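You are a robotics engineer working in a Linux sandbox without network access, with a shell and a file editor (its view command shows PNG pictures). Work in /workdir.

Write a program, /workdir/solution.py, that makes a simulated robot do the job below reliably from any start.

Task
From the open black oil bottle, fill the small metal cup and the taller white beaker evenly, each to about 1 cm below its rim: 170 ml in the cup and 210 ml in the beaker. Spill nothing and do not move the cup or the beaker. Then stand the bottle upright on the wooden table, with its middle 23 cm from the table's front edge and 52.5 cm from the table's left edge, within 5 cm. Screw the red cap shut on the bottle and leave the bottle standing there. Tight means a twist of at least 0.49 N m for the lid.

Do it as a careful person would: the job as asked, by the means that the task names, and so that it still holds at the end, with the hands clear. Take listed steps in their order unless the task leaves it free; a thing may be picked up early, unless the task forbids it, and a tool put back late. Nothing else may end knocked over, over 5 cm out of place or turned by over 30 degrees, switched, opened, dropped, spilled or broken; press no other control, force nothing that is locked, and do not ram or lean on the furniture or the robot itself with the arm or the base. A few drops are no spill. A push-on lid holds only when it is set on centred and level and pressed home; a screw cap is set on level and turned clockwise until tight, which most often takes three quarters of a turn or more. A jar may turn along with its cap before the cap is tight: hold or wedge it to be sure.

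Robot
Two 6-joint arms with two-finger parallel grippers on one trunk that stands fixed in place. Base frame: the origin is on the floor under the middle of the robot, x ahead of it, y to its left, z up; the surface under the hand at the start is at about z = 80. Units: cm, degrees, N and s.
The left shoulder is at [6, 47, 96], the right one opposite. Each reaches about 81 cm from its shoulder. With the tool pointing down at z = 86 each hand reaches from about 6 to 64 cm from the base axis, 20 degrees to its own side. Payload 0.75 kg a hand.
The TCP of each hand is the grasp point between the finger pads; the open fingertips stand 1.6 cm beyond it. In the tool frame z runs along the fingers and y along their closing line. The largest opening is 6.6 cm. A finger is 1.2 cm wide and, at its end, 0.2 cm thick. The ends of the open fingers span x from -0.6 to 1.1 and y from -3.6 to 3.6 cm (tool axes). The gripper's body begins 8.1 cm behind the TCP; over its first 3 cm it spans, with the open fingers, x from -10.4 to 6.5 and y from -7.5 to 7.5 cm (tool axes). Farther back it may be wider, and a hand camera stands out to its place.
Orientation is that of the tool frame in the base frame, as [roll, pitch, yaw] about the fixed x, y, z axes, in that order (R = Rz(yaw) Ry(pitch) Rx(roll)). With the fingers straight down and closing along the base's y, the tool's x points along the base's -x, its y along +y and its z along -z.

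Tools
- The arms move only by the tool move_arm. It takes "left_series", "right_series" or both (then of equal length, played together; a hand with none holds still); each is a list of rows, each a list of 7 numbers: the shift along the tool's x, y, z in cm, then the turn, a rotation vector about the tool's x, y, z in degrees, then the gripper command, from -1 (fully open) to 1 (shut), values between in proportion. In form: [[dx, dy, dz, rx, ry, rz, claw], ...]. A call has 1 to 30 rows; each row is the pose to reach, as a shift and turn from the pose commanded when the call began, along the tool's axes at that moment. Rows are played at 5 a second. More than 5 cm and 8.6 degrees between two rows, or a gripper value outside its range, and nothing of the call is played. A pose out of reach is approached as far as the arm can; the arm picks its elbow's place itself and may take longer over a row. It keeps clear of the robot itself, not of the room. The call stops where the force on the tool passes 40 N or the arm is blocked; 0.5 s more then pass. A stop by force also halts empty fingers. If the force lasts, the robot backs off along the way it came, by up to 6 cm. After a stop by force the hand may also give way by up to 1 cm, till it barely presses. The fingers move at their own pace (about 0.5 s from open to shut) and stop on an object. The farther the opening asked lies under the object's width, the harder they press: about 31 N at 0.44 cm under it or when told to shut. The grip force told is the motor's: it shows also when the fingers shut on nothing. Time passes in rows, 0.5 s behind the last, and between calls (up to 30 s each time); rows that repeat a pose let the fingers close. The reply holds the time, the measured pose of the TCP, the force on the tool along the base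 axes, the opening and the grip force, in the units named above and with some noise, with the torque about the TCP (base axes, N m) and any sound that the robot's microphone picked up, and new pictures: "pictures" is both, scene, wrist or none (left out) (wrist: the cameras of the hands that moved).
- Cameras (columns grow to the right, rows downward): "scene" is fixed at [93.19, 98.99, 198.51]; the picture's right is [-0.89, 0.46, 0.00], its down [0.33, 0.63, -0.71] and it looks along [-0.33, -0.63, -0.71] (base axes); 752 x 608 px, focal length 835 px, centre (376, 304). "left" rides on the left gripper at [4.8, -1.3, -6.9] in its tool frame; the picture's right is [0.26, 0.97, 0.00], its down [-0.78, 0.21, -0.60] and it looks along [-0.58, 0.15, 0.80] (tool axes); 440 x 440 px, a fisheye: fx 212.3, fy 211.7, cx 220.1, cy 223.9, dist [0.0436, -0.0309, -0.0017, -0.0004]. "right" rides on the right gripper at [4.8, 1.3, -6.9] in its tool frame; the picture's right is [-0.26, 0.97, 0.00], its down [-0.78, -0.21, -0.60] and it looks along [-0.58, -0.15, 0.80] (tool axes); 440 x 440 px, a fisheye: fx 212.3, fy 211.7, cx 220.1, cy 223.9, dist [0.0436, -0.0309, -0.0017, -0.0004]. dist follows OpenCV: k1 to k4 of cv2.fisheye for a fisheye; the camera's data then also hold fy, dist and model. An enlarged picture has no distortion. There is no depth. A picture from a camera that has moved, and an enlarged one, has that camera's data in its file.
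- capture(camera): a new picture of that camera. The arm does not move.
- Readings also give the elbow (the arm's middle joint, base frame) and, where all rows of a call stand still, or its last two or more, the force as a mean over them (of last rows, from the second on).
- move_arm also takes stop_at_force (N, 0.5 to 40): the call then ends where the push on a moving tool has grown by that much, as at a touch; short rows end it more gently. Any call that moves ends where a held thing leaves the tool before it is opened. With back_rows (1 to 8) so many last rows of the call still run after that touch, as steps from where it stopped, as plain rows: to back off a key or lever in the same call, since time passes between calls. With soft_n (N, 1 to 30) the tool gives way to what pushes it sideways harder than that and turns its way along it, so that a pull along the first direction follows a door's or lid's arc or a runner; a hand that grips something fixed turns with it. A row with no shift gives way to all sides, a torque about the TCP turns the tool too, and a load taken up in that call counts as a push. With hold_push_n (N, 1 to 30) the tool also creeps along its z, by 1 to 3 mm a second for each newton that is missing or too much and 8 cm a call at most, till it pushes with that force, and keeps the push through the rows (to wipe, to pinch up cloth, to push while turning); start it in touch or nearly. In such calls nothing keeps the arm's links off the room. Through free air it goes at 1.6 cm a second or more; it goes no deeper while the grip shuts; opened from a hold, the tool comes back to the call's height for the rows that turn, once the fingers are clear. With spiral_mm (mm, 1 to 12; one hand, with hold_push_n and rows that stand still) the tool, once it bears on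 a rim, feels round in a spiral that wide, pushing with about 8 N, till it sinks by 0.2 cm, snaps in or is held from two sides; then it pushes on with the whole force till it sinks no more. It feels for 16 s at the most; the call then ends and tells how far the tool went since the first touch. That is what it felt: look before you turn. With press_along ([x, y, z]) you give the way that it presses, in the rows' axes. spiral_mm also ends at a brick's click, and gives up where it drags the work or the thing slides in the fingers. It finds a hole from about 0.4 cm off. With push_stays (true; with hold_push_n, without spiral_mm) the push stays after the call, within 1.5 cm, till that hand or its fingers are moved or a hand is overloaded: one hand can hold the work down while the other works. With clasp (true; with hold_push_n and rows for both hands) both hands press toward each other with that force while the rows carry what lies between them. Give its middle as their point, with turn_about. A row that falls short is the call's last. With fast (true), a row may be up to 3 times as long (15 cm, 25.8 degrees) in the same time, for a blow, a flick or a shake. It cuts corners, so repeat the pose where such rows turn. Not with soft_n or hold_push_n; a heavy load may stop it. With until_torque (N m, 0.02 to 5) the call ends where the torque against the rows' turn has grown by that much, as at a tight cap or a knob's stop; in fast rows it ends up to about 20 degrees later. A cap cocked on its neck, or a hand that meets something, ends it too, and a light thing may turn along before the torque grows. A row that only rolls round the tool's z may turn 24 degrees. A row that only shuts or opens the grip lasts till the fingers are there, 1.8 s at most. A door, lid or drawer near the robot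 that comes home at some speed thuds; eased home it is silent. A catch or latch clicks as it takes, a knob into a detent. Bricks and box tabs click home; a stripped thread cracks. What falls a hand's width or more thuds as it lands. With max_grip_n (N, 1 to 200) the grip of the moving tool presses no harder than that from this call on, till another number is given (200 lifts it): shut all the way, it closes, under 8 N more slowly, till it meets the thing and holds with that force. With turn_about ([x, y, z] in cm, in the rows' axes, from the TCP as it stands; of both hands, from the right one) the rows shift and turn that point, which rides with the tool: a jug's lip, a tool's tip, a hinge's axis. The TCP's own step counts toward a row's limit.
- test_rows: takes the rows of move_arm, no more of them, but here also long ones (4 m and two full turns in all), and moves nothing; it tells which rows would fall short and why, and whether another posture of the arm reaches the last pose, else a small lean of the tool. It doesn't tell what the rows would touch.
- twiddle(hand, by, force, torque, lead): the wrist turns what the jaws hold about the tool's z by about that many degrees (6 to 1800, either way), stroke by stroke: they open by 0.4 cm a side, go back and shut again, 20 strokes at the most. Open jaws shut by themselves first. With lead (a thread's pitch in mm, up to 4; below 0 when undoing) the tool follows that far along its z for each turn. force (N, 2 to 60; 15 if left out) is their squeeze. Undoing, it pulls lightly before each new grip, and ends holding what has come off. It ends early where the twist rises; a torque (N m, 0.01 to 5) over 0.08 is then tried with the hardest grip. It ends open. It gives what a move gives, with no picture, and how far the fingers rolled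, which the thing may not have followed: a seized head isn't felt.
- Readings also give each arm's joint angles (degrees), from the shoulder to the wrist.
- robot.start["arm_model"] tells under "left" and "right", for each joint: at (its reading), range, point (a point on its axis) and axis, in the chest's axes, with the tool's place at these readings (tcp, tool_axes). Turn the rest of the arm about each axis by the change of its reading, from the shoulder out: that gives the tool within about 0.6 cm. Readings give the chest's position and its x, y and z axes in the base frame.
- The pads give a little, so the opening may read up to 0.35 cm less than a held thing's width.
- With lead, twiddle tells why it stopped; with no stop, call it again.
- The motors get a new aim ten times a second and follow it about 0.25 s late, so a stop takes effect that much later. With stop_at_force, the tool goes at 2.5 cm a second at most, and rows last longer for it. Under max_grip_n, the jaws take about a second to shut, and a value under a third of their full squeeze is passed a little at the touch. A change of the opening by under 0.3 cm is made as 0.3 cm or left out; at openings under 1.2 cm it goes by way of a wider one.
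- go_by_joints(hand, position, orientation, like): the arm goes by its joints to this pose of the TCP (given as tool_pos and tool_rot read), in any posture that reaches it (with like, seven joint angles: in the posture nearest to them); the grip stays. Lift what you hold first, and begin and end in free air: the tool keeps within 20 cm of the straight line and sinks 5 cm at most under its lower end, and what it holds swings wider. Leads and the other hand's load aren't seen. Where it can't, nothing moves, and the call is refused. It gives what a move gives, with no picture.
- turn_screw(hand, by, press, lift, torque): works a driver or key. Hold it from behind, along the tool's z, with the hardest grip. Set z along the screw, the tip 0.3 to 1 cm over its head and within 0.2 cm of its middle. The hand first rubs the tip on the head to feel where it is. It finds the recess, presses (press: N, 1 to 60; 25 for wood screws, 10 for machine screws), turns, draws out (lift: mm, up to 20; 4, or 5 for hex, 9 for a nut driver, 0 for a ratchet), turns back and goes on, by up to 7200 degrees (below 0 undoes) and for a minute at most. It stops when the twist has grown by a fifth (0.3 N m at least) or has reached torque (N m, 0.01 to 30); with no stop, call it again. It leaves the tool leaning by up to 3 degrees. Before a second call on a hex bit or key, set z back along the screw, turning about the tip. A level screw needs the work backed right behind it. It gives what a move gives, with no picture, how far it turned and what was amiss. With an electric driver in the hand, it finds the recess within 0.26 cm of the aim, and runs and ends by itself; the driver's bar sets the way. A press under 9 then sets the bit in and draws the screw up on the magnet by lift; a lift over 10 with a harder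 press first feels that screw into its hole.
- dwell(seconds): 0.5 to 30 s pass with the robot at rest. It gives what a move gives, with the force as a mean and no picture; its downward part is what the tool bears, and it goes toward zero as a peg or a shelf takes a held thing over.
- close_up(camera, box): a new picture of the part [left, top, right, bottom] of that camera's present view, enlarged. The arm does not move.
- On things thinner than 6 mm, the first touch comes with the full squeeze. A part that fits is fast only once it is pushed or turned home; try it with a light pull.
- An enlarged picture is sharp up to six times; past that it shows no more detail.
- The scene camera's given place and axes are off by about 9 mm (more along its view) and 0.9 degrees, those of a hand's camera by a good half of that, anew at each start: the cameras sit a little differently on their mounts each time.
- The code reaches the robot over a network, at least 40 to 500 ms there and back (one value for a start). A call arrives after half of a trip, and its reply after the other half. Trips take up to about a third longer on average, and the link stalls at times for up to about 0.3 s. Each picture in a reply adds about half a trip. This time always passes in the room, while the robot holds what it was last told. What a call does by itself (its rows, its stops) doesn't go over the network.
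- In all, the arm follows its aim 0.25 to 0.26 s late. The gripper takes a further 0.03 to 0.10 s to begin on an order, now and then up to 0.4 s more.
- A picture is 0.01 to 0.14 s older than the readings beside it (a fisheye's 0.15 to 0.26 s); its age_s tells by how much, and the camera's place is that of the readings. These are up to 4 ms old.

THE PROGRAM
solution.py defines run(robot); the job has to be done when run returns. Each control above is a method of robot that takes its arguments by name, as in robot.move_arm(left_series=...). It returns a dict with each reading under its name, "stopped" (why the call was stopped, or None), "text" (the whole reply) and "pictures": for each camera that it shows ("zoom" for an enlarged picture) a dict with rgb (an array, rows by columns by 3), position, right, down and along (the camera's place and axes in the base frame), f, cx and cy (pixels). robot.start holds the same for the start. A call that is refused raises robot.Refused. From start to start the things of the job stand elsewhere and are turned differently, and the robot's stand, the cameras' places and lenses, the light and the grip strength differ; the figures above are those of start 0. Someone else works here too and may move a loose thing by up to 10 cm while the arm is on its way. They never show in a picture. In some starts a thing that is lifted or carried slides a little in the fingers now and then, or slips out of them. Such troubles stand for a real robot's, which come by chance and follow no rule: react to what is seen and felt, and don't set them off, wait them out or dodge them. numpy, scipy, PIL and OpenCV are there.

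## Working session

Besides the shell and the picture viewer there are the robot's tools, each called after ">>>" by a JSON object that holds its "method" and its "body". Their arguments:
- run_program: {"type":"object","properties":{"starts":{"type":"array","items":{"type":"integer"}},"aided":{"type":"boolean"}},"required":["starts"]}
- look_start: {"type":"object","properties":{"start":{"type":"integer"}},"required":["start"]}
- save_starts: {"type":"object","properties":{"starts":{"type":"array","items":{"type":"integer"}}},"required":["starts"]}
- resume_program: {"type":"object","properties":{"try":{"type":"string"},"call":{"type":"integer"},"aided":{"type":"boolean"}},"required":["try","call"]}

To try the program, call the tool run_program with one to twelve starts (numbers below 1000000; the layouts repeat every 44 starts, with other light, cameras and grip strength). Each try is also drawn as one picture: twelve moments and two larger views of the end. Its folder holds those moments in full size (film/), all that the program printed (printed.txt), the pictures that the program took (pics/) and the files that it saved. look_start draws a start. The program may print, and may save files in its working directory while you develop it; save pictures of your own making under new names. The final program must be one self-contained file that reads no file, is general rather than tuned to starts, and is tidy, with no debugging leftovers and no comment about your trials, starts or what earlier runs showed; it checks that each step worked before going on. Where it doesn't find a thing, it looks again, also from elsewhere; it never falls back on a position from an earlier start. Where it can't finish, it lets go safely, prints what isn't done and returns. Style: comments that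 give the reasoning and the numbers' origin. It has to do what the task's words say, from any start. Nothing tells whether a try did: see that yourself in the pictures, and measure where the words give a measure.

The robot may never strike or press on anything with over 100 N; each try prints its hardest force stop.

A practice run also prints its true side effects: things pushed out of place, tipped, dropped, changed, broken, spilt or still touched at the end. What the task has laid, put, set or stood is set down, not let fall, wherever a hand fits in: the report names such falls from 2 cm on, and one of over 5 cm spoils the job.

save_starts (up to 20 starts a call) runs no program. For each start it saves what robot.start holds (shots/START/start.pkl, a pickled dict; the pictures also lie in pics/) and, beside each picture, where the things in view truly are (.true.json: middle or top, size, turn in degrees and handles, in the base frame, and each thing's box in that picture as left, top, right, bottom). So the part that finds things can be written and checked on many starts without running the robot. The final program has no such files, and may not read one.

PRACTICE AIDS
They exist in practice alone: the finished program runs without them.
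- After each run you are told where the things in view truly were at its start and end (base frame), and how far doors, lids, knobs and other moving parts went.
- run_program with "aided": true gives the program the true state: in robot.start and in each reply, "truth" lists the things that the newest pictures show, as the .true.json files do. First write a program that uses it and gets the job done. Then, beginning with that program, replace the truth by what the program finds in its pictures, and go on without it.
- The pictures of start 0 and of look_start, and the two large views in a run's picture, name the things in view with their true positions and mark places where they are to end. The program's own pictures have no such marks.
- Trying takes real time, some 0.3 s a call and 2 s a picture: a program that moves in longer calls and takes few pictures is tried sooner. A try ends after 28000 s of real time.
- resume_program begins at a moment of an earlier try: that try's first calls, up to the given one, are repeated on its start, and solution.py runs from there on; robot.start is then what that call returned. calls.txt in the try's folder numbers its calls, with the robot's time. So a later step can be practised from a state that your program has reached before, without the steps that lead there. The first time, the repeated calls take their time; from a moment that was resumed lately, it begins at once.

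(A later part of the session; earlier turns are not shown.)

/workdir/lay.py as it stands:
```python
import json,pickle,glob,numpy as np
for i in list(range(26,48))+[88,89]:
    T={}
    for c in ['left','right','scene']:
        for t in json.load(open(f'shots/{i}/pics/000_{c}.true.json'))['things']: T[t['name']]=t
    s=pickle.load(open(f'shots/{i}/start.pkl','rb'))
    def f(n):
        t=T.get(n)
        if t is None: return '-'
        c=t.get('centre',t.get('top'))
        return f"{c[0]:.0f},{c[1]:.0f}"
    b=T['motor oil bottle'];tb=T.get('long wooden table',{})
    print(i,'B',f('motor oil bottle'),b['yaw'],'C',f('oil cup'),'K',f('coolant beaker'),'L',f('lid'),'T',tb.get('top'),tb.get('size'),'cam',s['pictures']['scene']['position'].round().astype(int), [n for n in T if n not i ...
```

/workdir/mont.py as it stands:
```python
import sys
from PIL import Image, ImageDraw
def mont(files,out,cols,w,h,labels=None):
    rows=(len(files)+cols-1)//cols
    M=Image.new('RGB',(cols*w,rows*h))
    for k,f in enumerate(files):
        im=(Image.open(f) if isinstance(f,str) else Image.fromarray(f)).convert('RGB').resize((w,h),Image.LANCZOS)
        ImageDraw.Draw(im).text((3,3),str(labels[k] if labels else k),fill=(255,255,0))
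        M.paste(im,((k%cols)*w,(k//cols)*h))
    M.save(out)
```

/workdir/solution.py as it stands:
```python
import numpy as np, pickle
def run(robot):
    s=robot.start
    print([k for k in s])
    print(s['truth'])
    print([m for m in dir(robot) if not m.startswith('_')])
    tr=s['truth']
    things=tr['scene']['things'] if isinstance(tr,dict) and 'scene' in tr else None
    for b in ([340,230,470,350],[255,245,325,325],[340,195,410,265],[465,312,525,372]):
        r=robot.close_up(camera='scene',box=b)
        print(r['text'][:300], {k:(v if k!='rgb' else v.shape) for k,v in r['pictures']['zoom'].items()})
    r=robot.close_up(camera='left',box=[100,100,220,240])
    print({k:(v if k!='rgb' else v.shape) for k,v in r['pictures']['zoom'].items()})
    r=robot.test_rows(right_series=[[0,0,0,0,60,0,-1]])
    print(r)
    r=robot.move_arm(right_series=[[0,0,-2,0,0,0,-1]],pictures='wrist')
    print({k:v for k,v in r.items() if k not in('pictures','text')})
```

View /workdir/m.png

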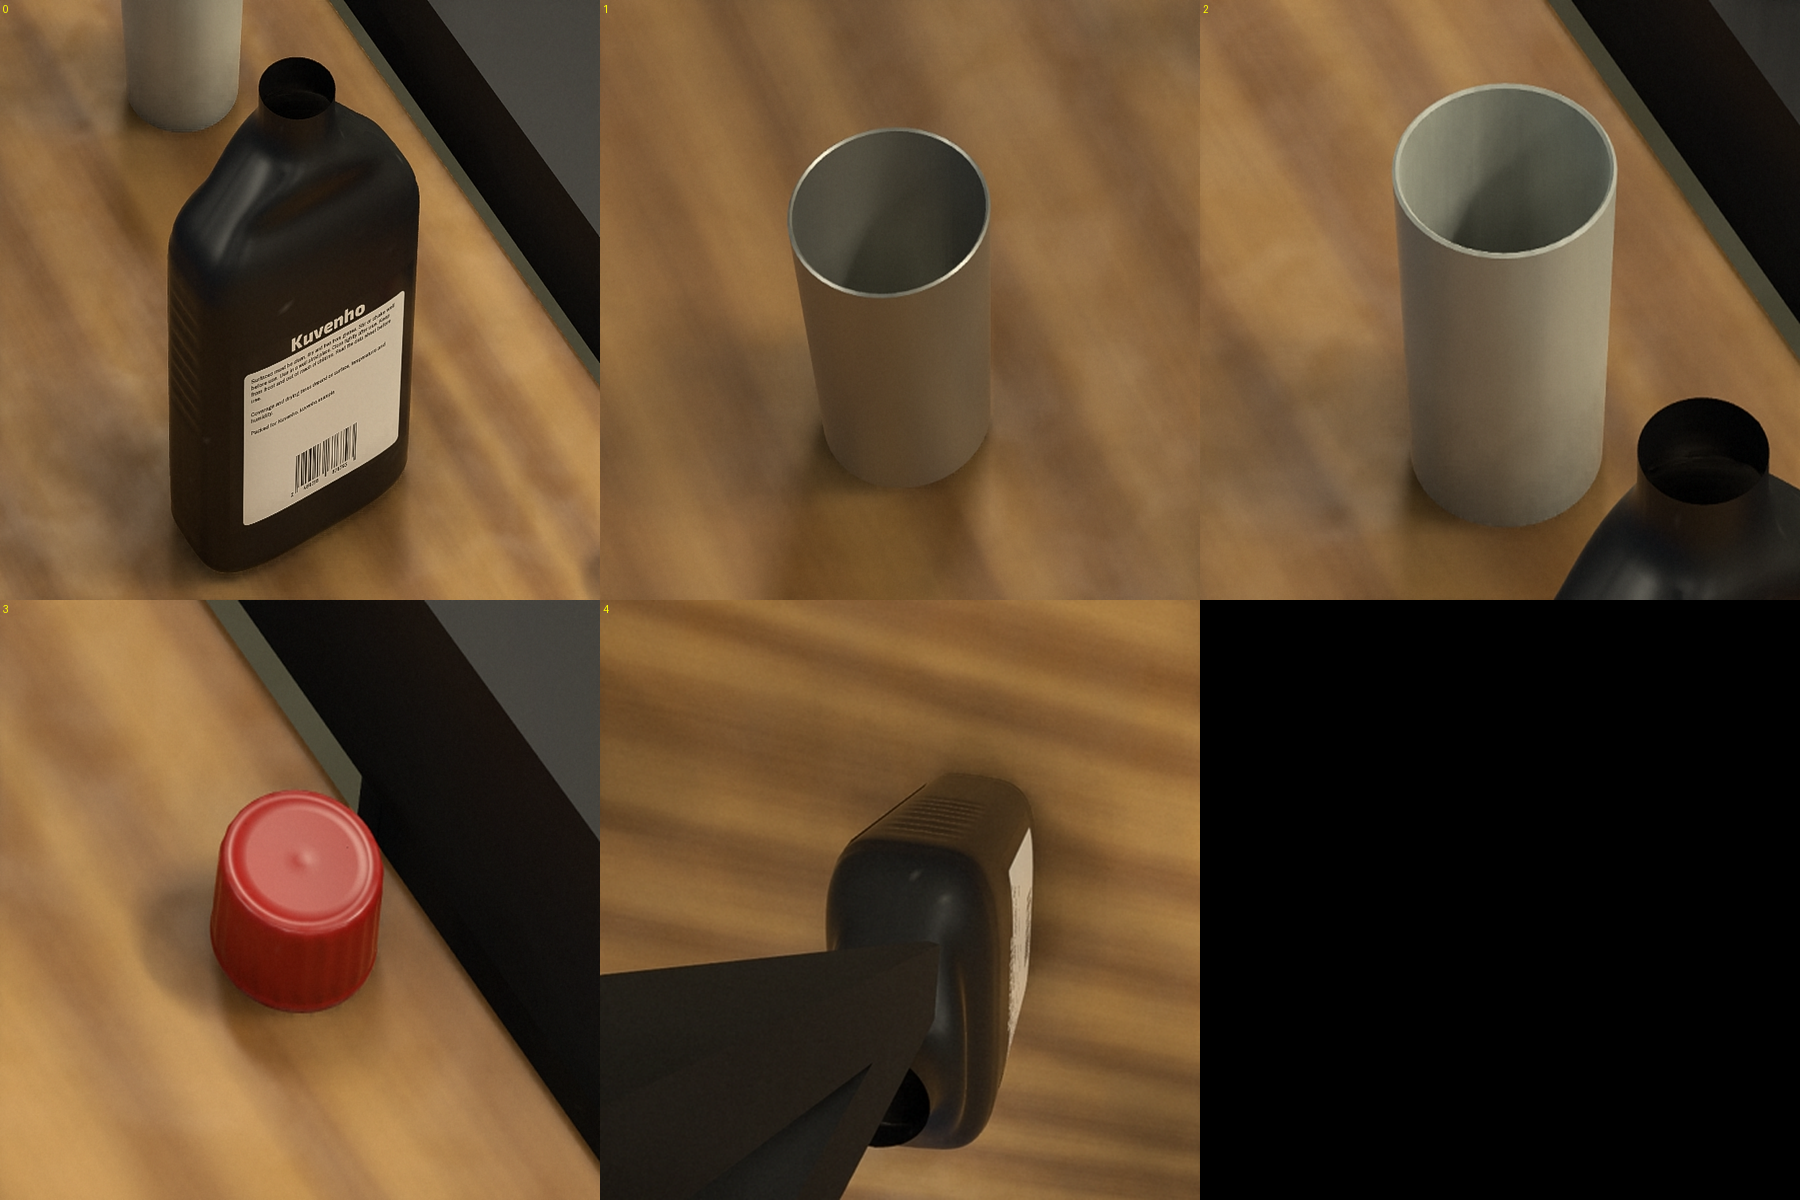

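```bash
mkdir -p /workdir/dev && cd /workdir && mv mont.py lay.py dev/ && cat > dev/camerr.py <<'E'
import json,pickle,numpy as np,cv2
from scipy.spatial.transform import Rotation as Rot
def ray(p,uv):
    x=(uv[0]-p['cx'])/p['f'];y=(uv[1]-p['cy'])/p.get('fy',p['f'])
    if p.get('model')=='fisheye':
        td=np.hypot(x,y);t=td;k=p['dist']
        for _ in range(20): t=td/(1+k[0]*t**2+k[1]*t**4+k[2]*t**6+k[3]*t**8)
        d=np.array([x/td*np.sin(t),y/td*np.sin(t),np.cos(t)])
    else: d=np.array([x,y,1.]);d/=np.linalg.norm(d)
    return np.array([p['right'],p['down'],p['along']]).T@d
for i in list(range(12))+[44,88]:
    s=pickle.load(open(f'shots/{i}/start.pkl','rb'))
    out=f'{i}: '
    for c in ['scene','left','right']:
        p=s['pictures'][c];A=[];B=[]
        for t in json.load(open(f'shots/{i}/pics/000_{c}.true.json'))['things']:
            if t['name'] in('lid','oil cup','coolant beaker'):
                b=t['box']
                if min(b)<=0 or b[2]>=p['rgb'].shape[1] or b[3]>=p['rgb'].shape[0]: continue
                A.append(ray(p,((b[0]+b[2])/2,(b[1]+b[3])/2)));d=np.array(t['centre'])-p['position'];B.append(d/np.linalg.norm(d))
        if len(A)>=2:
            r,e=Rot.align_vectors(B,A);out+=f"{c} {np.round(r.as_rotvec(degrees=True),1)} e{np.degrees(e):.1f} | "
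    print(out, s['pictures']['scene']['f'], s['pictures']['left']['f'], s['pictures']['scene'].get('dist'))
E
python3 dev/camerr.py
```

```text
Traceback (most recent call last):
  File "/workdir/dev/camerr.py", line 18, in <module>
    b=t['box']
      ~^^^^^^^
KeyError: 'box'
```

```bash
cd /workdir && sed -i "s/if t\['name'\] in('lid','oil cup','coolant beaker'):/if t['name'] in('lid','oil cup','coolant beaker') and 'box' in t:/" dev/camerr.py && python3 dev/camerr.py; cat shots/0/pics/000_right.true.json
```

```text
0: scene [-0.3  0.   0.1] e0.1 | left [ 2.7  1.6 -2.3] e0.2 | right [ 1.5 -0.5  2.5] e1.0 |  835.2 212.3 None
1: scene [ 0.4  0.6 -0.5] e0.1 | right [-1.6  3.3  1.2] e0.0 |  835.2 212.3 None
2: scene [-0.9 -0.5 -0.3] e0.3 | left [-3.  -3.6 -5.3] e1.6 | right [-0.4  2.7 -5.2] e0.3 |  558.8 212.3 None
3: scene [ 0.5  0.4 -0.3] e0.2 | left [-0.  -0.2  2.7] e2.6 | right [-1.4 -2.5 -0.4] e1.4 |  690.0 212.3 None
4: scene [ 0.2 -0.5 -0.1] e0.1 | right [ 0.1  1.5 -0.7] e1.0 |  739.5 212.3 None
5: scene [-0.3 -0.2  1. ] e0.2 | right [ 1.1  2.3 -4.1] e1.1 |  575.5 212.3 None
6: scene [0.5 0.2 0.4] e0.4 | left [-0.2 -0.4  1. ] e0.3 | right [ 1.9  0.5 -4.6] e1.5 |  711.1 212.3 None
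7: scene [ 0.5  0.3 -0.1] e0.0 | left [-0.3 -1.  -0.4] e0.1 | right [-1.2 -0.7  2.7] e1.7 |  732.3 212.3 None
8: scene [-0.8  0.   0.4] e0.3 | left [-1.1  0.5  1.6] e0.5 | right [ 1.4 -1.   1.1] e0.8 |  520.6 212.3 None
9: scene [1.3 0.9 0.2] e0.1 | left [1.1 0.3 3.4] e1.2 |  736.5 212.3 None
10: scene [ 0.7 -0.8 -0.1] e0.1 | left [-1.7 -2.4  1.9] e2.4 |  634.6 212.3 None
11: scene [-0.6  0.9 -0.1] e0.2 | left [-0.1  1.7  2.7] e3.0 | right [ 0.5  2.6 -0.4] e0.3 |  568.0 212.3 None
44: scene [ 0.9 -0.6  0.6] e0.1 | left [ 4.4  1.9 -1.7] e2.9 | right [1.5 0.8 2.2] e1.1 |  835.2 212.3 None
88: scene [-0.3 -0.1  0.2] e0.2 | left [ 3.   1.2 -2. ] e0.6 | right [1.4 1.1 2.4] e0.8 |  835.2 212.3 None
{"time_s": 0.0, "things": [{"name": "motor oil bottle", "centre": [36.7, 0.8, 91.1], "size": [11.7, 5.8, 22.3], "yaw": 4.0, "tilt": 0, "foot_top_z": [80.0, 102.3], "box": [299, 97, 393, 168]}, {"name": "oil cup", "centre": [52.8, -16.8, 83.8], "size": [6.6, 6.4, 7.5], "yaw": 176.0, "tilt": 0, "foot_top_z": [80.0, 87.5], "box": [227, 199, 260, 243]}, {"name": "coolant beaker", "centre": [30.0, -23.2, 84.5], "size": [6.8, 6.6, 9.0], "yaw": 167.0, "tilt": 0, "foot_top_z": [80.0, 89.0], "box": [153, 98, 203, 147]}, {"name": "long wooden table", "top": [50.0, 2.5, 80.0], "size": [99.0, 54.0], "yaw": 90.0, "box": [48, 28, 459, 280]}, {"name": "lid", "centre": [23.3, 13.0, 81.1], "size": [4.0, 4.0, 2.2], "yaw": 90.0, "tilt": 0, "foot_top_z": [80.0, 82.2], "box": [349, 49, 383, 82]}]}
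```

```bash
mkdir -p /workdir/src && cd /workdir && cat > src/a_base.py <<'E'
import math

import cv2
import numpy as np
from scipy import ndimage
from scipy.optimize import least_squares
from scipy.spatial.transform import Rotation

UP = np.array([0.0, 0.0, 1.0])


class Unfinished(Exception):
    """A step could not be done; the text says which."""


# ---------------------------------------------------------------------------------------------
# Geometry. A pose is a 4 x 4 matrix; lengths are in cm and angles in degrees.
# ---------------------------------------------------------------------------------------------

def unit(v):
    v = np.asarray(v, float)
    return v / np.linalg.norm(v, axis=-1, keepdims=True)


def rot_y(a):
    c, s = math.cos(math.radians(a)), math.sin(math.radians(a))
    return np.array([[c, 0.0, s], [0.0, 1.0, 0.0], [-s, 0.0, c]])


def rot_z(a):
    c, s = math.cos(math.radians(a)), math.sin(math.radians(a))
    return np.array([[c, -s, 0.0], [s, c, 0.0], [0.0, 0.0, 1.0]])


def rot_vec(v):
    return cv2.Rodrigues(np.radians(np.asarray(v, float)))[0]


def vec_of(R):
    return Rotation.from_matrix(R).as_rotvec(degrees=True)


def heading(a):
    return rot_z(a)[:, 0]


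def azimuth(v):
    return math.degrees(math.atan2(v[1], v[0]))


def wrap(a, period=360.0):
    return (a + period / 2) % period - period / 2


def angle_between(a, b):
    return math.degrees(math.acos(np.clip(unit(a) @ unit(b), -1.0, 1.0)))


def pose(R=None, p=(0.0, 0.0, 0.0)):
    T = np.eye(4)
    if R is not None:
        T[:3, :3] = R
    T[:3, 3] = p
    return T


def inverse(T):
    return pose(T[:3, :3].T, -T[:3, :3].T @ T[:3, 3])


def apply(T, points):
    return np.asarray(points, float) @ T[:3, :3].T + T[:3, 3]


def shifted(T, d):
    return pose(T[:3, :3], T[:3, 3] + d)


def turned(T, v, about):
    """T turned by the rotation vector v (base axes) about a point."""
    R = rot_vec(v)
    return pose(R @ T[:3, :3], about + R @ (T[:3, 3] - about))


def gap(A, B):
    """Distance and angle between two poses."""
    cos = (np.trace(A[:3, :3].T @ B[:3, :3]) - 1) / 2
    return np.linalg.norm(A[:3, 3] - B[:3, 3]), math.degrees(math.acos(np.clip(cos, -1, 1)))


def blend(A, B, t):
    R = A[:3, :3] @ rot_vec(t * vec_of(A[:3, :3].T @ B[:3, :3]))
    return pose(R, (1 - t) * A[:3, 3] + t * B[:3, 3])


def line(A, B, step=2.5, turn=5.0):
    """Poses from just after A up to B, evenly spaced."""
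    d, a = gap(A, B)
    n = max(1, math.ceil(max(d / step, a / turn)))
    return [blend(A, B, (i + 1) / n) for i in range(n)]


def tool_axes(az, pitch, roll=0.0):
    """Fingers toward azimuth az, pitched down by pitch; at roll 0 the hand's camera is below."""
    return rot_z(az) @ rot_y(90.0 + pitch) @ rot_z(roll)


E
cat > src/b_arm.py <<'E'
# ---------------------------------------------------------------------------------------------
# The arms
# ---------------------------------------------------------------------------------------------

JOINTS = [0, 1, 3, 4, 5, 6]     # the third of the seven joints in the readings is a dummy
OPEN, SHUT = -1.0, 1.0
FULL_OPENING = 6.6


class Kinematics:
    """Closed-form model of one arm (waist, shoulder, elbow, three wrist axes through a point)."""

    def __init__(self, start, side):
        m = start["arm_model"][side]
        chest = np.array(start["chest position"])
        pts = np.array(m["point"]) + chest
        self.sign = m["axis"][0][2]                     # the left arm's readings are mirrored
        self.shoulder = pts[1]
        self.upper = np.linalg.norm(pts[3] - pts[1])
        self.fore = np.linalg.norm(pts[5] - pts[3])
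        self.hand = np.linalg.norm(np.array(m["tcp"]) + chest - pts[5])
        upper = rot_z(-self.sign * m["at"][0]) @ (pts[3] - pts[1])
        self.bend = math.degrees(math.atan2(upper[0], upper[2])) - m["at"][1]
        self.low, self.high = np.array(m["range"])[JOINTS].T

    def chain(self, q):
        """Elbow, wrist and tool pose at the joint angles q."""
        waist = rot_z(self.sign * q[0])
        elbow = self.shoulder + self.upper * (waist @ rot_y(q[1] + self.bend))[:, 2]
        fore = waist @ rot_y(q[1] + q[2])
        wrist = elbow + self.fore * fore[:, 2]
        R = fore @ rot_z(self.sign * q[3]) @ rot_y(q[4]) @ rot_z(self.sign * q[5])
        return elbow, wrist, pose(R, wrist + self.hand * R[:, 2])

    def solve(self, T):
        """Both wrist solutions for a pose, elbow up; joint ranges are not applied."""
        w = T[:3, 3] - self.hand * T[:3, 2] - self.shoulder
        d = math.sqrt(w @ w)
        if not 12.0 < d < self.upper + self.fore - 0.05:
            return []
        az = azimuth(w)
        lean = math.degrees(math.atan2(math.hypot(w[0], w[1]), w[2]))
        a = math.degrees(math.acos((self.upper ** 2 + d * d - self.fore ** 2) / (2 * self.upper * d)))
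        b = math.degrees(math.acos((self.fore ** 2 + d * d - self.upper ** 2) / (2 * self.fore * d)))
        q1 = lean - a - self.bend
        M = (rot_z(az) @ rot_y(lean + b)).T @ T[:3, :3]
        pitch = math.degrees(math.acos(max(-1.0, min(1.0, M[2, 2]))))
        r1 = math.degrees(math.atan2(M[1, 2], M[0, 2]))
        r2 = math.degrees(math.atan2(M[2, 1], -M[2, 0]))
        s = self.sign
        return [np.array([s * az, q1, lean + b - q1, wrap(s * (r1 + f)), k * pitch, wrap(s * (r2 + f))])
                for k, f in ((1, 0.0), (-1, 180.0))]

    def margin(self, q):
        """Degrees to the nearest joint stop, to the stretched elbow or to the straight wrist."""
        return min((q - self.low).min(), (self.high - q).min(), q[2] - self.bend - 8.0,
                   abs(q[4]) - 8.0)

    def follow(self, q, poses):
        """Joint angles along a path of poses that begins near q, or None where it breaks."""
        out = []
        for T in poses:
            near = [s for s in self.solve(T) if s[4] * q[4] > 0]
            if not near:
                return None
            nxt = q + wrap(near[0] - q)
            if np.abs(nxt - q).max() > 45.0:
                return None
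            out.append(nxt)
            q = nxt
        return out


class Hand:
    """One arm: keeps the commanded pose, which move_arm's rows are counted from."""

    def __init__(self, rig, side):
        self.rig, self.side = rig, side
        self.kin = Kinematics(rig.robot.start, side)
        self.claw = OPEN
        self.commanded = self.pose

    def reading(self, name):
        return self.rig.last[f"{self.side}_{name}"]

    @property
    def pose(self):
        R = Rotation.from_euler("xyz", self.reading("tool_rot"), degrees=True).as_matrix()
        return pose(R, self.reading("tool_pos"))

    @property
    def joints(self):
        return np.array(self.reading("joint angles"))[JOINTS]

    @property
    def opening(self):
        return self.reading("opening")

    def play(self, poses, claw=None, **options):
        """Commands the poses, one a row. Returns why the robot stopped, or None."""
        if claw is not None:
            self.claw = claw
        for i in range(0, len(poses), 30):
            part, lag = poses[i:i + 30], inverse(self.pose) @ self.commanded
            steps = [inverse(self.commanded) @ T for T in part]
            rows = [[*map(float, D[:3, 3]), *map(float, vec_of(D[:3, :3])), float(self.claw)]
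                    for D in steps]
            reply = self.rig.call("move_arm", **{f"{self.side}_series": rows}, **options)
            if reply["stopped"]:
                self.commanded = self.pose @ lag
                return reply["stopped"]
            self.commanded = part[-1]
        return None

    def glide(self, path, speed=12.0, spin=25.0, **options):
        """Commands a path of poses with a soft start and end (cm/s and degrees/s at the most)."""
        knots = [self.commanded] + list(path)
        cost = [max(d / speed, a / spin, 1e-6) for d, a in map(gap, knots[:-1], knots[1:])]
        ends = np.concatenate([[0.0], np.cumsum(cost)])
        n = max(1, math.ceil(ends[-1] * 5 * math.pi / 2))
        poses = []
        for i in range(1, n + 1):
            t = ends[-1] * (1 - math.cos(math.pi * i / n)) / 2
            k = min(np.searchsorted(ends, t, side="right") - 1, len(cost) - 1)
            poses.append(blend(knots[k], knots[k + 1], (t - ends[k]) / cost[k]))
        return self.play(poses, **options)

    def aim(self, T):
        """The command that should bring the reading to T, given how the arm trails now."""
        now, cmd = self.pose, self.commanded
        return pose(cmd[:3, :3] @ now[:3, :3].T @ T[:3, :3], T[:3, 3] + cmd[:3, 3] - now[:3, 3])

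    def move(self, path, **options):
        """Moves so that the readings follow the path."""
        return self.glide([self.aim(T) for T in path], **options)

    def settle(self, T, tries=3, within=0.12, **options):
        """Corrects the command until the reading is at T."""
        for _ in range(tries):
            d, a = gap(self.pose, T)
            if d < within and a < 5 * within:
                break
            stopped = self.move([T], **options)
            if stopped:
                return stopped
        return None

    def jump(self, q):
        """Goes by the joints to the posture q."""
        T = self.kin.chain(q)[2]
        like = np.zeros(7)
        like[JOINTS] = q
        angles = Rotation.from_matrix(T[:3, :3]).as_euler("xyz", degrees=True)
        reply = self.rig.call("go_by_joints", hand=self.side, position=T[:3, 3].tolist(),
                              orientation=angles.tolist(), like=like.tolist())
        self.commanded = self.pose if reply["stopped"] else T
        return reply["stopped"]

    def grip(self, claw, rows=1, **options):
        return self.play([self.commanded] * rows, claw=claw, **options)


class Rig:
    """The robot with its newest readings."""

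    def __init__(self, robot):
        self.robot = robot
        self.last = dict(robot.start)
        self.left, self.right = Hand(self, "left"), Hand(self, "right")

    def call(self, name, **arguments):
        reply = getattr(self.robot, name)(**arguments)
        self.last.update(reply)
        return reply

    def other(self, hand):
        return self.left if hand is self.right else self.right

    def look(self, camera):
        return View(self.call("capture", camera=camera)["pictures"][camera], camera)

    def zoom(self, view, points, margin=0.2, most=6.0):
        """An enlarged picture of the part of a camera's view that holds the points."""
        uv = view.project(points)
        size = np.array(view.rgb.shape[1::-1], float)
        middle = (uv.min(0) + uv.max(0)) / 2
        share = np.clip(((uv.max(0) - uv.min(0)) * (1 + 2 * margin) / size).max(), 1 / most, 0.9)
        half = size * share / 2
        middle = np.clip(middle, half, size - half)
        box = [float(v) for v in (*(middle - half), *(middle + half))]
        return View(self.call("close_up", camera=view.camera, box=box)["pictures"]["zoom"], view.camera)


E
cat > src/c_view.py <<'E'
# ---------------------------------------------------------------------------------------------
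# Pictures
# ---------------------------------------------------------------------------------------------

class View:
    """A picture with its camera. T is the camera's pose (x right, y down, z along the view)."""

    def __init__(self, data, camera):
        self.camera = camera
        self.rgb = np.asarray(data["rgb"])
        self.f = np.array([data["f"], data.get("fy", data["f"])], float)
        self.c = np.array([data["cx"], data["cy"]], float) - 0.5    # pixel middles are whole numbers
        self.dist = np.asarray(data["dist"]) if data.get("model") == "fisheye" else None
        u, _, vt = np.linalg.svd(np.array([data["right"], data["down"], data["along"]], float).T)
        self.given = pose(u @ vt, data["position"])
        self.T = self.given

    def warp(self, t):
        k, s = self.dist, t * t
        return t * (1 + s * (k[0] + s * (k[1] + s * (k[2] + s * k[3]))))

    def project(self, points, T=None):
        T = self.T if T is None else T
        p = (np.asarray(points, float) - T[:3, 3]) @ T[:3, :3]
        if self.dist is None:
            return self.c + self.f * p[..., :2] / np.maximum(p[..., 2:], 1e-3)
        r = np.maximum(np.linalg.norm(p[..., :2], axis=-1, keepdims=True), 1e-9)
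        t = np.arctan2(r, p[..., 2:])
        return self.c + self.f * p[..., :2] / r * (self.warp(np.minimum(t, 1.4)) + np.maximum(t - 1.4, 0))

    def rays(self, uv):
        xy = (np.asarray(uv, float) - self.c) / self.f
        if self.dist is None:
            return unit(np.concatenate([xy, np.ones_like(xy[..., :1])], -1)) @ self.T[:3, :3].T
        r = np.maximum(np.linalg.norm(xy, axis=-1, keepdims=True), 1e-9)
        grid = np.linspace(0.0, 1.4, 400)
        t = np.interp(r, self.warp(grid), grid)
        return np.concatenate([xy / r * np.sin(t), np.cos(t)], -1) @ self.T[:3, :3].T

    def on_plane(self, uv, z):
        d = self.rays(uv)
        return self.T[:3, 3] + d * (z - self.T[2, 3]) / np.minimum(d[..., 2:], -1e-3)


E
cat > build.sh <<'E'
#!/bin/bash
# usage: build.sh main.py [modules...]  -> solution.py
cd /workdir
cat src/[a-y]_*.py "$@" > solution.py
python3 -m py_compile solution.py && wc -l solution.py
E
chmod +x build.sh
mkdir -p exp && cat > exp/common.py <<'E'
import pickle
def truth(rig, name):
    for t in rig.last.get('truth', []):
        if name in t['name']:
            rig.__dict__.setdefault('known', {})[name] = t
    return rig.__dict__.get('known', {}).get(name)
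def tpos(rig, name):
    t = truth(rig, name)
    return None if t is None else np.array(t.get('centre', t.get('top')))
def cube(c, r):
    return np.array([c + np.array(r) * [x, y, z] for x in (-1, 1) for y in (-1, 1) for z in (-1, 1)])
E
cat > exp/e1.py <<'E'
def run(robot):
    rig = Rig(robot)
    for h in (rig.left, rig.right):
        print(h.side, gap(h.kin.chain(h.joints)[2], h.pose), h.kin.solve(h.pose)[0].round(1), h.joints, h.kin.upper, h.kin.fore, h.kin.hand, h.kin.bend)
    v = View(robot.start['pictures']['scene'], 'scene')
    out = {'scene': robot.start['pictures']['scene'], 'truth': robot.start['truth']}
    for n, r in (('bottle', (5, 5, 11)), ('cup', (3, 3, 4)), ('beaker', (3, 3, 4.5)), ('lid', (2, 2, 1))):
        c = tpos(rig, n)
        if c is None: continue
        rig.zoom(v, cube(c, r), margin=0.12)
        out[n] = rig.last['pictures']['zoom']
    pickle.dump(out, open('zooms.pkl', 'wb'))
E
./build.sh exp/common.py exp/e1.py
```

```text
367 solution.py
```

>>> {"method": "run_program", "body": {"starts": [1,2,3,4,6,7,9,10,23,33,34,41], "aided": true}}

```text
start 1: the program ran to its end; ended at 1 s after 3 calls; force stops 0; side effects: none; picture: runs/005_start1/film.png
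truly, at the start (base frame, cm): motor oil bottle middle [54.9, 5.8, 91.1], turned -128.0 degrees; oil cup middle [68.4, -27.9, 83.8], turned 28.0 degrees; coolant beaker middle [42.5, -16.7, 84.5], turned -103.0 degrees; long wooden table top [50.0, -2.5, 80.0], turned 90.0 degrees
truly, at the end (base frame, cm): motor oil bottle middle [54.9, 5.8, 91.1], turned -128.0 degrees; oil cup middle [68.4, -27.9, 83.8], turned 28.0 degrees; coolant beaker middle [42.5, -16.7, 84.5], turned -103.0 degrees; long wooden table top [50.0, -2.5, 80.0], turned 90.0 degrees
left (np.float64(0.03296306311329166), 0.027933362143151785) [-39.4 -14.8  93.3   0.  103.2 -39.4] [-39.4 -14.9  93.4   0.  103.2 -39.4] 30.58109546762509 29.998593300353274 19.968915844381744 11.227684675621969
right (np.float64(0.035521791437341695), 0.10376536051688817) [ 49.6   6.9  61.6  -0.  112.   49.6] [ 49.6   6.9  61.6   0.  112.   49.5] 30.584041590345773 30.00030833174886 19.970913849896803 11.2238842284861

start 2: the program ran to its end; ended at 1 s after 4 calls; force stops 0; side effects: none; picture: runs/005_start2/film.png
truly, at the start (base frame, cm): motor oil bottle middle [63.1, 8.9, 91.1], turned -137.0 degrees; oil cup middle [69.6, -9.7, 83.8], turned 37.0 degrees; coolant beaker middle [44.0, -18.1, 84.5], turned 173.0 degrees; long wooden table top [50.0, -2.5, 80.0], turned 90.0 degrees; lid middle [44.9, 8.0, 81.1], turned 90.0 degrees
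truly, at the end (base frame, cm): motor oil bottle middle [63.1, 8.9, 91.1], turned -137.0 degrees; oil cup middle [69.6, -9.7, 83.8], turned 37.0 degrees; coolant beaker middle [44.0, -18.1, 84.5], turned 173.0 degrees; long wooden table top [50.0, -2.5, 80.0], turned 90.0 degrees; lid middle [44.9, 8.0, 81.1], turned 90.0 degrees
left (np.float64(0.02121093968687086), 0.06173550441130533) [ 50.1   9.4  64.6  -0.  106.7  50. ] [ 50.1   9.4  64.6   0.  106.7  50. ] 30.581227902097062 30.002923190915904 19.981301258927047 11.227889329928784
right (np.float64(0.06781625369560228), 0.09965663765498818) [ 5.960e+01  8.400e+00  6.590e+01 -1.000e-01  1.063e+02  5.960e+01] [ 5.970e+01  8.500e+00  6.580e+01 -1.000e-01  1.063e+02  5.960e+01] 30.584249214260602 30.002234916752453 19.971026513426892 11.233158489290856

start 3: the program ran to its end; ended at 0 s after 4 calls; force stops 0; side effects: none; picture: runs/005_start3/film.png
truly, at the start (base frame, cm): motor oil bottle middle [26.9, 3.8, 91.1], turned -151.0 degrees; oil cup middle [46.4, -8.2, 83.8], turned -68.0 degrees; coolant beaker middle [31.6, -13.2, 84.5], turned 24.0 degrees; long wooden table top [50.0, 17.5, 80.0], turned 90.0 degrees; lid middle [29.0, 20.0, 81.1], turned 90.0 degrees
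truly, at the end (base frame, cm): motor oil bottle middle [26.9, 3.8, 91.1], turned -151.0 degrees; oil cup middle [46.4, -8.2, 83.8], turned -68.0 degrees; coolant beaker middle [31.6, -13.2, 84.5], turned 24.0 degrees; long wooden table top [50.0, 17.5, 80.0], turned 90.0 degrees; lid middle [29.0, 20.0, 81.1], turned 90.0 degrees
left (np.float64(0.01820009111308336), 0.06637699276106936) [ 59.7  14.4  51.5   0.  114.8  59.6] [5.970e+01 1.440e+01 5.150e+01 1.000e-01 1.148e+02 5.960e+01] 30.587593890334027 29.998129941714698 19.971745041432893 11.22446225639825
right (np.float64(0.040650234311511546), 0.05086278189145465) [ 61.1  27.2  37.4   0.2 116.2  60.9] [ 61.   27.1  37.6   0.2 116.1  60.9] 30.584123332212748 29.9977032454153 19.972022932091768 11.23553608386543

start 4: the program ran to its end; ended at 2 s after 4 calls; force stops 0; side effects: none; picture: runs/005_start4/film.png
truly, at the start (base frame, cm): motor oil bottle middle [62.1, 8.9, 91.1], turned -47.0 degrees; oil cup middle [71.6, -10.3, 83.8], turned 156.0 degrees; coolant beaker middle [53.5, -12.3, 84.5], turned -36.0 degrees; long wooden table top [50.0, 2.5, 80.0], turned 90.0 degrees; lid middle [41.2, 13.0, 81.1], turned 90.0 degrees
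truly, at the end (base frame, cm): motor oil bottle middle [62.1, 8.9, 91.1], turned -47.0 degrees; oil cup middle [71.6, -10.3, 83.8], turned 156.0 degrees; coolant beaker middle [53.5, -12.3, 84.5], turned -36.0 degrees; long wooden table top [50.0, 2.5, 80.0], turned 90.0 degrees; lid middle [41.2, 13.0, 81.1], turned 90.0 degrees
left (np.float64(0.011730331839882896), 0.11460540479244632) [ 49.7   5.7  69.4   0.  105.5  49.7] [ 49.7   5.7  69.4   0.  105.5  49.6] 30.59025661873401 29.990275090435567 19.98098596165864 11.234671043551263
right (np.float64(0.07428631605885193), 0.10648867058684112) [ 60.9  24.9  41.2   0.  114.7  60.9] [ 60.8  24.8  41.3   0.  114.6  60.8] 30.587574274531804 29.991508798324897 19.97193280581525 11.232353586251158

start 6: the program ran to its end; ended at 0 s after 4 calls; force stops 0; side effects: none; picture: runs/005_start6/film.png
truly, at the start (base frame, cm): motor oil bottle middle [47.2, 11.3, 91.1], turned -113.0 degrees; oil cup middle [59.2, -0.2, 83.8], turned -133.0 degrees; coolant beaker middle [26.9, -10.9, 84.5], turned 133.0 degrees; long wooden table top [50.0, 7.5, 80.0], turned 90.0 degrees; lid middle [29.0, 14.8, 81.1], turned 90.0 degrees
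truly, at the end (base frame, cm): motor oil bottle middle [47.2, 11.3, 91.1], turned -113.0 degrees; oil cup middle [59.2, -0.2, 83.8], turned -133.0 degrees; coolant beaker middle [26.9, -10.9, 84.5], turned 133.0 degrees; long wooden table top [50.0, 7.5, 80.0], turned 90.0 degrees; lid middle [29.0, 14.8, 81.1], turned 90.0 degrees
left (np.float64(0.01659257885625516), 0.10021839363781855) [ 59.6  10.3  59.1   0.  111.2  59.5] [ 59.6  10.3  59.1   0.  111.2  59.4] 30.583775110342415 30.00428969330886 19.970926368098212 11.219023522637299
right (np.float64(0.012981336813624988), 0.1232326238340063) [ 61.5  33.2  26.8  -0.  120.7  61.5] [ 61.5  33.   27.1   0.  120.5  61.4] 30.582779468190918 29.99802326820886 19.971206773753057 11.233754139047036

start 7: the program ran to its end; ended at 1 s after 4 calls; force stops 0; side effects: none; picture: runs/005_start7/film.png
truly, at the start (base frame, cm): motor oil bottle middle [29.4, 4.9, 91.1], turned 116.0 degrees; oil cup middle [55.9, 1.3, 83.8], turned 88.0 degrees; coolant beaker middle [43.4, -14.6, 84.5], turned -71.0 degrees; long wooden table top [55.0, 12.5, 80.0], turned 90.0 degrees; lid middle [34.0, 19.9, 81.1], turned 90.0 degrees
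truly, at the end (base frame, cm): motor oil bottle middle [29.4, 4.9, 91.1], turned 116.0 degrees; oil cup middle [55.9, 1.3, 83.8], turned 88.0 degrees; coolant beaker middle [43.4, -14.6, 84.5], turned -71.0 degrees; long wooden table top [55.0, 12.5, 80.0], turned 90.0 degrees; lid middle [34.0, 19.9, 81.1], turned 90.0 degrees
left (np.float64(0.052919812848475564), 0.1491212146833855) [ 49.   -0.5  77.1   0.  103.9  49. ] [ 4.90e+01 -4.00e-01  7.71e+01  1.00e-01  1.04e+02  4.90e+01] 30.57983812906799 30.011759361956777 19.971204270148558 11.221837767276277
right (np.float64(0.04451320541856051), 0.05796975378017191) [6.05e+01 2.23e+01 4.55e+01 1.00e-01 1.13e+02 6.05e+01] [6.050e+01 2.220e+01 4.560e+01 1.000e-01 1.129e+02 6.040e+01] 30.58109546762509 29.99901831727165 19.971394543196023 11.225931527676607

start 9: the program ran to its end; ended at 1 s after 4 calls; force stops 0; side effects: none; picture: runs/005_start9/film.png
truly, at the start (base frame, cm): motor oil bottle middle [26.6, 0.9, 91.1], turned 134.0 degrees; oil cup middle [54.9, -1.2, 83.8], turned -71.0 degrees; coolant beaker middle [36.1, -18.9, 84.5], turned 131.0 degrees; long wooden table top [50.0, 2.5, 80.0], turned 90.0 degrees; lid middle [23.8, 13.0, 81.1], turned 90.0 degrees
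truly, at the end (base frame, cm): motor oil bottle middle [26.6, 0.9, 91.1], turned 134.0 degrees; oil cup middle [54.9, -1.2, 83.8], turned -71.0 degrees; coolant beaker middle [36.1, -18.9, 84.5], turned 131.0 degrees; long wooden table top [50.0, 2.5, 80.0], turned 90.0 degrees; lid middle [23.8, 13.0, 81.1], turned 90.0 degrees
left (np.float64(0.02738652511083311), 0.09910733465048223) [ 59.9  15.7  55.6   0.  109.4  59.9] [5.990e+01 1.580e+01 5.550e+01 1.000e-01 1.095e+02 5.990e+01] 30.588399762001284 29.99829828506944 19.97159482865602 11.227149004923128
right (np.float64(0.06895196438875442), 0.12980043730297153) [ 50.1   8.3  66.   -0.  106.3  50. ] [5.000e+01 8.400e+00 6.600e+01 1.000e-01 1.063e+02 4.990e+01] 30.586129209169318 30.007087496123305 19.98128124020078 11.215856826915514

start 10: the program ran to its end; ended at 1 s after 4 calls; force stops 0; side effects: none; picture: runs/005_start10/film.png
truly, at the start (base frame, cm): motor oil bottle middle [37.9, 15.2, 91.1], turned -64.0 degrees; oil cup middle [45.2, 0.5, 83.8], turned -171.0 degrees; coolant beaker middle [37.2, -19.2, 84.5], turned 179.0 degrees; long wooden table top [50.0, 12.5, 80.0], turned 90.0 degrees; lid middle [24.1, 23.0, 81.1], turned 90.0 degrees
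truly, at the end (base frame, cm): motor oil bottle middle [37.9, 15.2, 91.1], turned -64.0 degrees; oil cup middle [45.2, 0.5, 83.8], turned -171.0 degrees; coolant beaker middle [37.2, -19.2, 84.5], turned 179.0 degrees; long wooden table top [50.0, 12.5, 80.0], turned 90.0 degrees; lid middle [24.1, 23.0, 81.1], turned 90.0 degrees
left (np.float64(0.05725977945081331), 0.18100036570836214) [ 49.5   4.3  71.4  -0.  105.   49.5] [4.95e+01 4.30e+00 7.14e+01 1.00e-01 1.05e+02 4.94e+01] 30.583744048105032 30.00363311334146 19.981286244884227 11.230000280271277
right (np.float64(0.024712628615129736), 0.1621128316348489) [  0.  -19.3  90.7   0.  108.9   0.2] [ 0.000e+00 -1.930e+01  9.070e+01  1.000e-01  1.089e+02  1.000e-01] 30.582388722923525 30.0006033272666 19.980260258565192 11.22613599654285

start 23: the program ran to its end; ended at 1 s after 4 calls; force stops 0; side effects: none; picture: runs/005_start23/film.png
truly, at the start (base frame, cm): motor oil bottle middle [33.0, -5.4, 91.1], turned -175.0 degrees; oil cup middle [48.1, -3.3, 83.8], turned 98.0 degrees; coolant beaker middle [53.8, -18.7, 84.5], turned -96.0 degrees; long wooden table top [50.0, 7.5, 80.0], turned 90.0 degrees; lid middle [29.0, 8.7, 81.1], turned 90.0 degrees
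truly, at the end (base frame, cm): motor oil bottle middle [33.0, -5.4, 91.1], turned -175.0 degrees; oil cup middle [48.1, -3.3, 83.8], turned 98.0 degrees; coolant beaker middle [53.8, -18.7, 84.5], turned -96.0 degrees; long wooden table top [50.0, 7.5, 80.0], turned 90.0 degrees; lid middle [29.0, 8.7, 81.1], turned 90.0 degrees
left (np.float64(0.03694711784867174), 0.16010791649221912) [ 59.8  12.9  59.7   0.  108.1  59.8] [5.980e+01 1.300e+01 5.960e+01 1.000e-01 1.082e+02 5.970e+01] 30.58265031026579 30.00249489625821 19.981666597158497 11.227369576002296
right (np.float64(0.024885860997475653), 0.11219678598703212) [ 59.8  12.3  60.6  -0.  107.8  59.7] [ 59.8  12.3  60.5   0.  107.9  59.6] 30.584031781307054 29.99884164430354 19.981263723798858 11.22775569331125

start 33: the program ran to its end; ended at 0 s after 4 calls; force stops 0; side effects: none; picture: runs/005_start33/film.png
truly, at the start (base frame, cm): motor oil bottle middle [28.1, -5.6, 91.1], turned 18.0 degrees; oil cup middle [56.5, -18.0, 83.8], turned -179.0 degrees; coolant beaker middle [41.3, -18.3, 84.5], turned 84.0 degrees; long wooden table top [50.0, 7.5, 80.0], turned 90.0 degrees; lid middle [29.0, 12.5, 81.1], turned 90.0 degrees
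truly, at the end (base frame, cm): motor oil bottle middle [28.1, -5.6, 91.1], turned 18.0 degrees; oil cup middle [56.5, -18.0, 83.8], turned -179.0 degrees; coolant beaker middle [41.3, -18.3, 84.5], turned 84.0 degrees; long wooden table top [50.0, 7.5, 80.0], turned 90.0 degrees; lid middle [29.0, 12.5, 81.1], turned 90.0 degrees
left (np.float64(0.026635031947532153), 0.13141600425977507) [ 60.9  26.   39.5   0.  115.3  60.8] [6.090e+01 2.610e+01 3.940e+01 1.000e-01 1.154e+02 6.080e+01] 30.5873650385253 29.99483455530302 19.98208197360826 11.235341090417407
right (np.float64(0.021938234516401662), 0.14598770910105704) [ 49.1  -0.4  77.   -0.  103.9  49.1] [ 49.1  -0.3  76.9   0.  104.   49. ] 30.589207247001344 30.00230324491772 19.970986455355693 11.223604864660564

start 34: the program ran to its end; ended at 1 s after 4 calls; force stops 0; side effects: none; picture: runs/005_start34/film.png
truly, at the start (base frame, cm): motor oil bottle middle [50.4, -5.4, 91.1], turned 99.0 degrees; oil cup middle [46.6, -22.6, 83.8], turned -175.0 degrees; coolant beaker middle [31.2, -28.6, 84.5], turned 43.0 degrees; long wooden table top [50.0, 2.5, 80.0], turned 90.0 degrees; lid middle [29.0, 7.4, 81.1], turned 90.0 degrees
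truly, at the end (base frame, cm): motor oil bottle middle [50.4, -5.4, 91.1], turned 99.0 degrees; oil cup middle [46.6, -22.6, 83.8], turned -175.0 degrees; coolant beaker middle [31.2, -28.6, 84.5], turned 43.0 degrees; long wooden table top [50.0, 2.5, 80.0], turned 90.0 degrees; lid middle [29.0, 7.4, 81.1], turned 90.0 degrees
left (np.float64(0.019834073872697356), 0.045673223069533) [ 60.6  22.7  44.8  -0.  113.2  60.5] [ 60.6  22.7  44.8   0.  113.2  60.5] 30.587144358373834 29.99603473794495 19.971424586143087 11.22941718394598
right (np.float64(0.0536398772638011), 0.11771709009278783) [5.010e+01 1.010e+01 5.930e+01 1.000e-01 1.112e+02 5.000e+01] [ 50.   10.2  59.3   0.2 111.2  49.9] 30.585593013705 29.996563136466154 19.981466412653507 11.234047269067434

start 41: the program ran to its end; ended at 2 s after 4 calls; force stops 0; side effects: none; picture: runs/005_start41/film.png
truly, at the start (base frame, cm): motor oil bottle middle [46.8, 1.6, 91.1], turned 119.0 degrees; oil cup middle [62.8, -11.1, 83.8], turned 117.0 degrees; coolant beaker middle [33.5, -7.9, 84.5], turned 91.0 degrees; long wooden table top [50.0, 7.5, 80.0], turned 90.0 degrees; lid middle [29.0, 10.3, 81.1], turned 90.0 degrees
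truly, at the end (base frame, cm): motor oil bottle middle [46.8, 1.6, 91.1], turned 119.0 degrees; oil cup middle [62.8, -11.1, 83.8], turned 117.0 degrees; coolant beaker middle [33.5, -7.9, 84.5], turned 91.0 degrees; long wooden table top [50.0, 7.5, 80.0], turned 90.0 degrees; lid middle [29.0, 10.3, 81.1], turned 90.0 degrees
left (np.float64(0.0456945509872914), 0.11268429468234399) [ 59.6   9.8  63.9  -0.  106.9  59.6] [ 59.6   9.8  64.    0.  106.9  59.5] 30.589164748322236 29.99224733160222 19.971306917675665 11.228880546311212
right (np.float64(0.058184006173038066), 0.11318231285426672) [ 59.6   8.6  65.7  -0.  106.4  59.5] [ 59.6   8.5  65.8   0.  106.4  59.4] 30.587662545542763 29.995538001509498 19.98135380798809 11.230986191197454
```

```bash
cd /workdir && ls runs/005_start1 && python3 -c "
import sys;sys.path.insert(0,'dev')
from mont import *
import pickle,numpy as np
ids=[1,2,3,4,6,7,9,10,23,33,34,41]
ims=[pickle.load(open(f'runs/005_start{i}/zooms.pkl','rb'))['bottle']['rgb'][:,150:-150] for i in ids]
ims=[(255*(x/255.)**0.6).astype(np.uint8) for x in ims]
mont(ims,'m.png',6,316,425,ids)"
```

```text
calls.txt
film
film.png
pics
printed.txt
solution.py
zooms.pkl
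```

View /workdir/m.png

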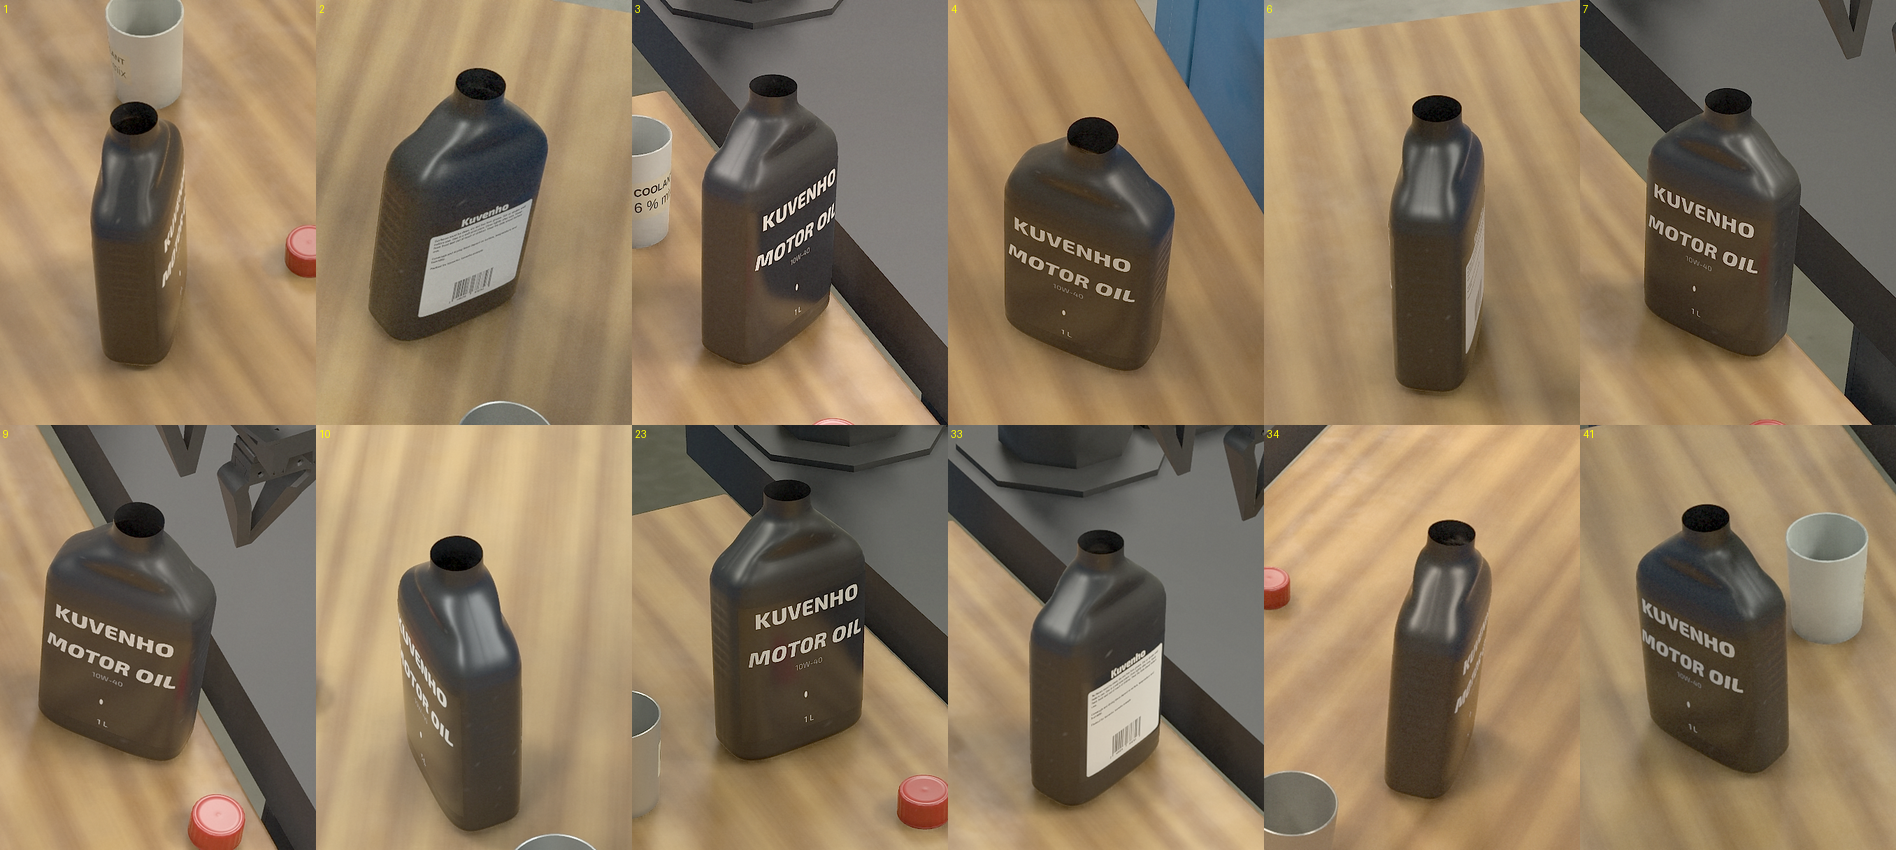

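```bash
cd /workdir && cat > exp/e2.py <<'E'
LOG=open('log.txt','w')
def log(*a):
    print(*a,file=LOG,flush=True)
def st(rig,h,tag):
    b=truth(rig,'bottle')
    log(tag,'t',rig.last['time'],'tcp',h.pose[:3,3].round(2),'cmd-',(h.commanded[:3,3]-h.pose[:3,3]).round(2),vec_of(h.commanded[:3,:3]@h.pose[:3,:3].T).round(1),'q',h.joints.round(0),'op',h.opening,'gf',h.reading('grasp_force'),'F',h.reading('wrist_force'),'B',{k:v for k,v in b.items() if k not in('name','size','box')}, rig.last['stopped'])
def run(robot):
    rig = Rig(robot); h=rig.right
    b=truth(rig,'bottle'); c=np.array(b['centre']); az=b['yaw']
    if math.cos(math.radians(az-azimuth(c-h.kin.shoulder)))<0: az+=180
    phi=20
    G=pose(tool_axes(az,phi),[c[0],c[1],89.5]-1.0*heading(az))
    P=shifted(G,-9.5*heading(az)); H=shifted(P,8*UP)
    sol=h.kin.solve(H); log([s.round() for s in sol])
    q=max(sol,key=h.kin.margin)
    log(h.jump(q)); st(rig,h,'jump')
    h.move([P]); st(rig,h,'pre'); h.settle(P); st(rig,h,'pre2')
    rig.look('right'); v=rig.look('scene'); rig.zoom(v,cube(P[:3,3],(14,14,12)))
    h.move([G],speed=4); st(rig,h,'in')
    rig.look('right'); rig.zoom(v,cube(G[:3,3],(12,12,12)))
    h.grip(SHUT); st(rig,h,'shut')
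    L=shifted(G,6*UP); h.move([L],speed=5); st(rig,h,'lift');rig.look('scene'); h.settle(L); st(rig,h,'lift2')
    rig.zoom(v,cube(L[:3,3],(12,12,12)))
    log(rig.call('dwell',seconds=2)['text'])
    log(rig.last['truth'])
E
./build.sh exp/common.py exp/e2.py
```

```text
380 solution.py
```

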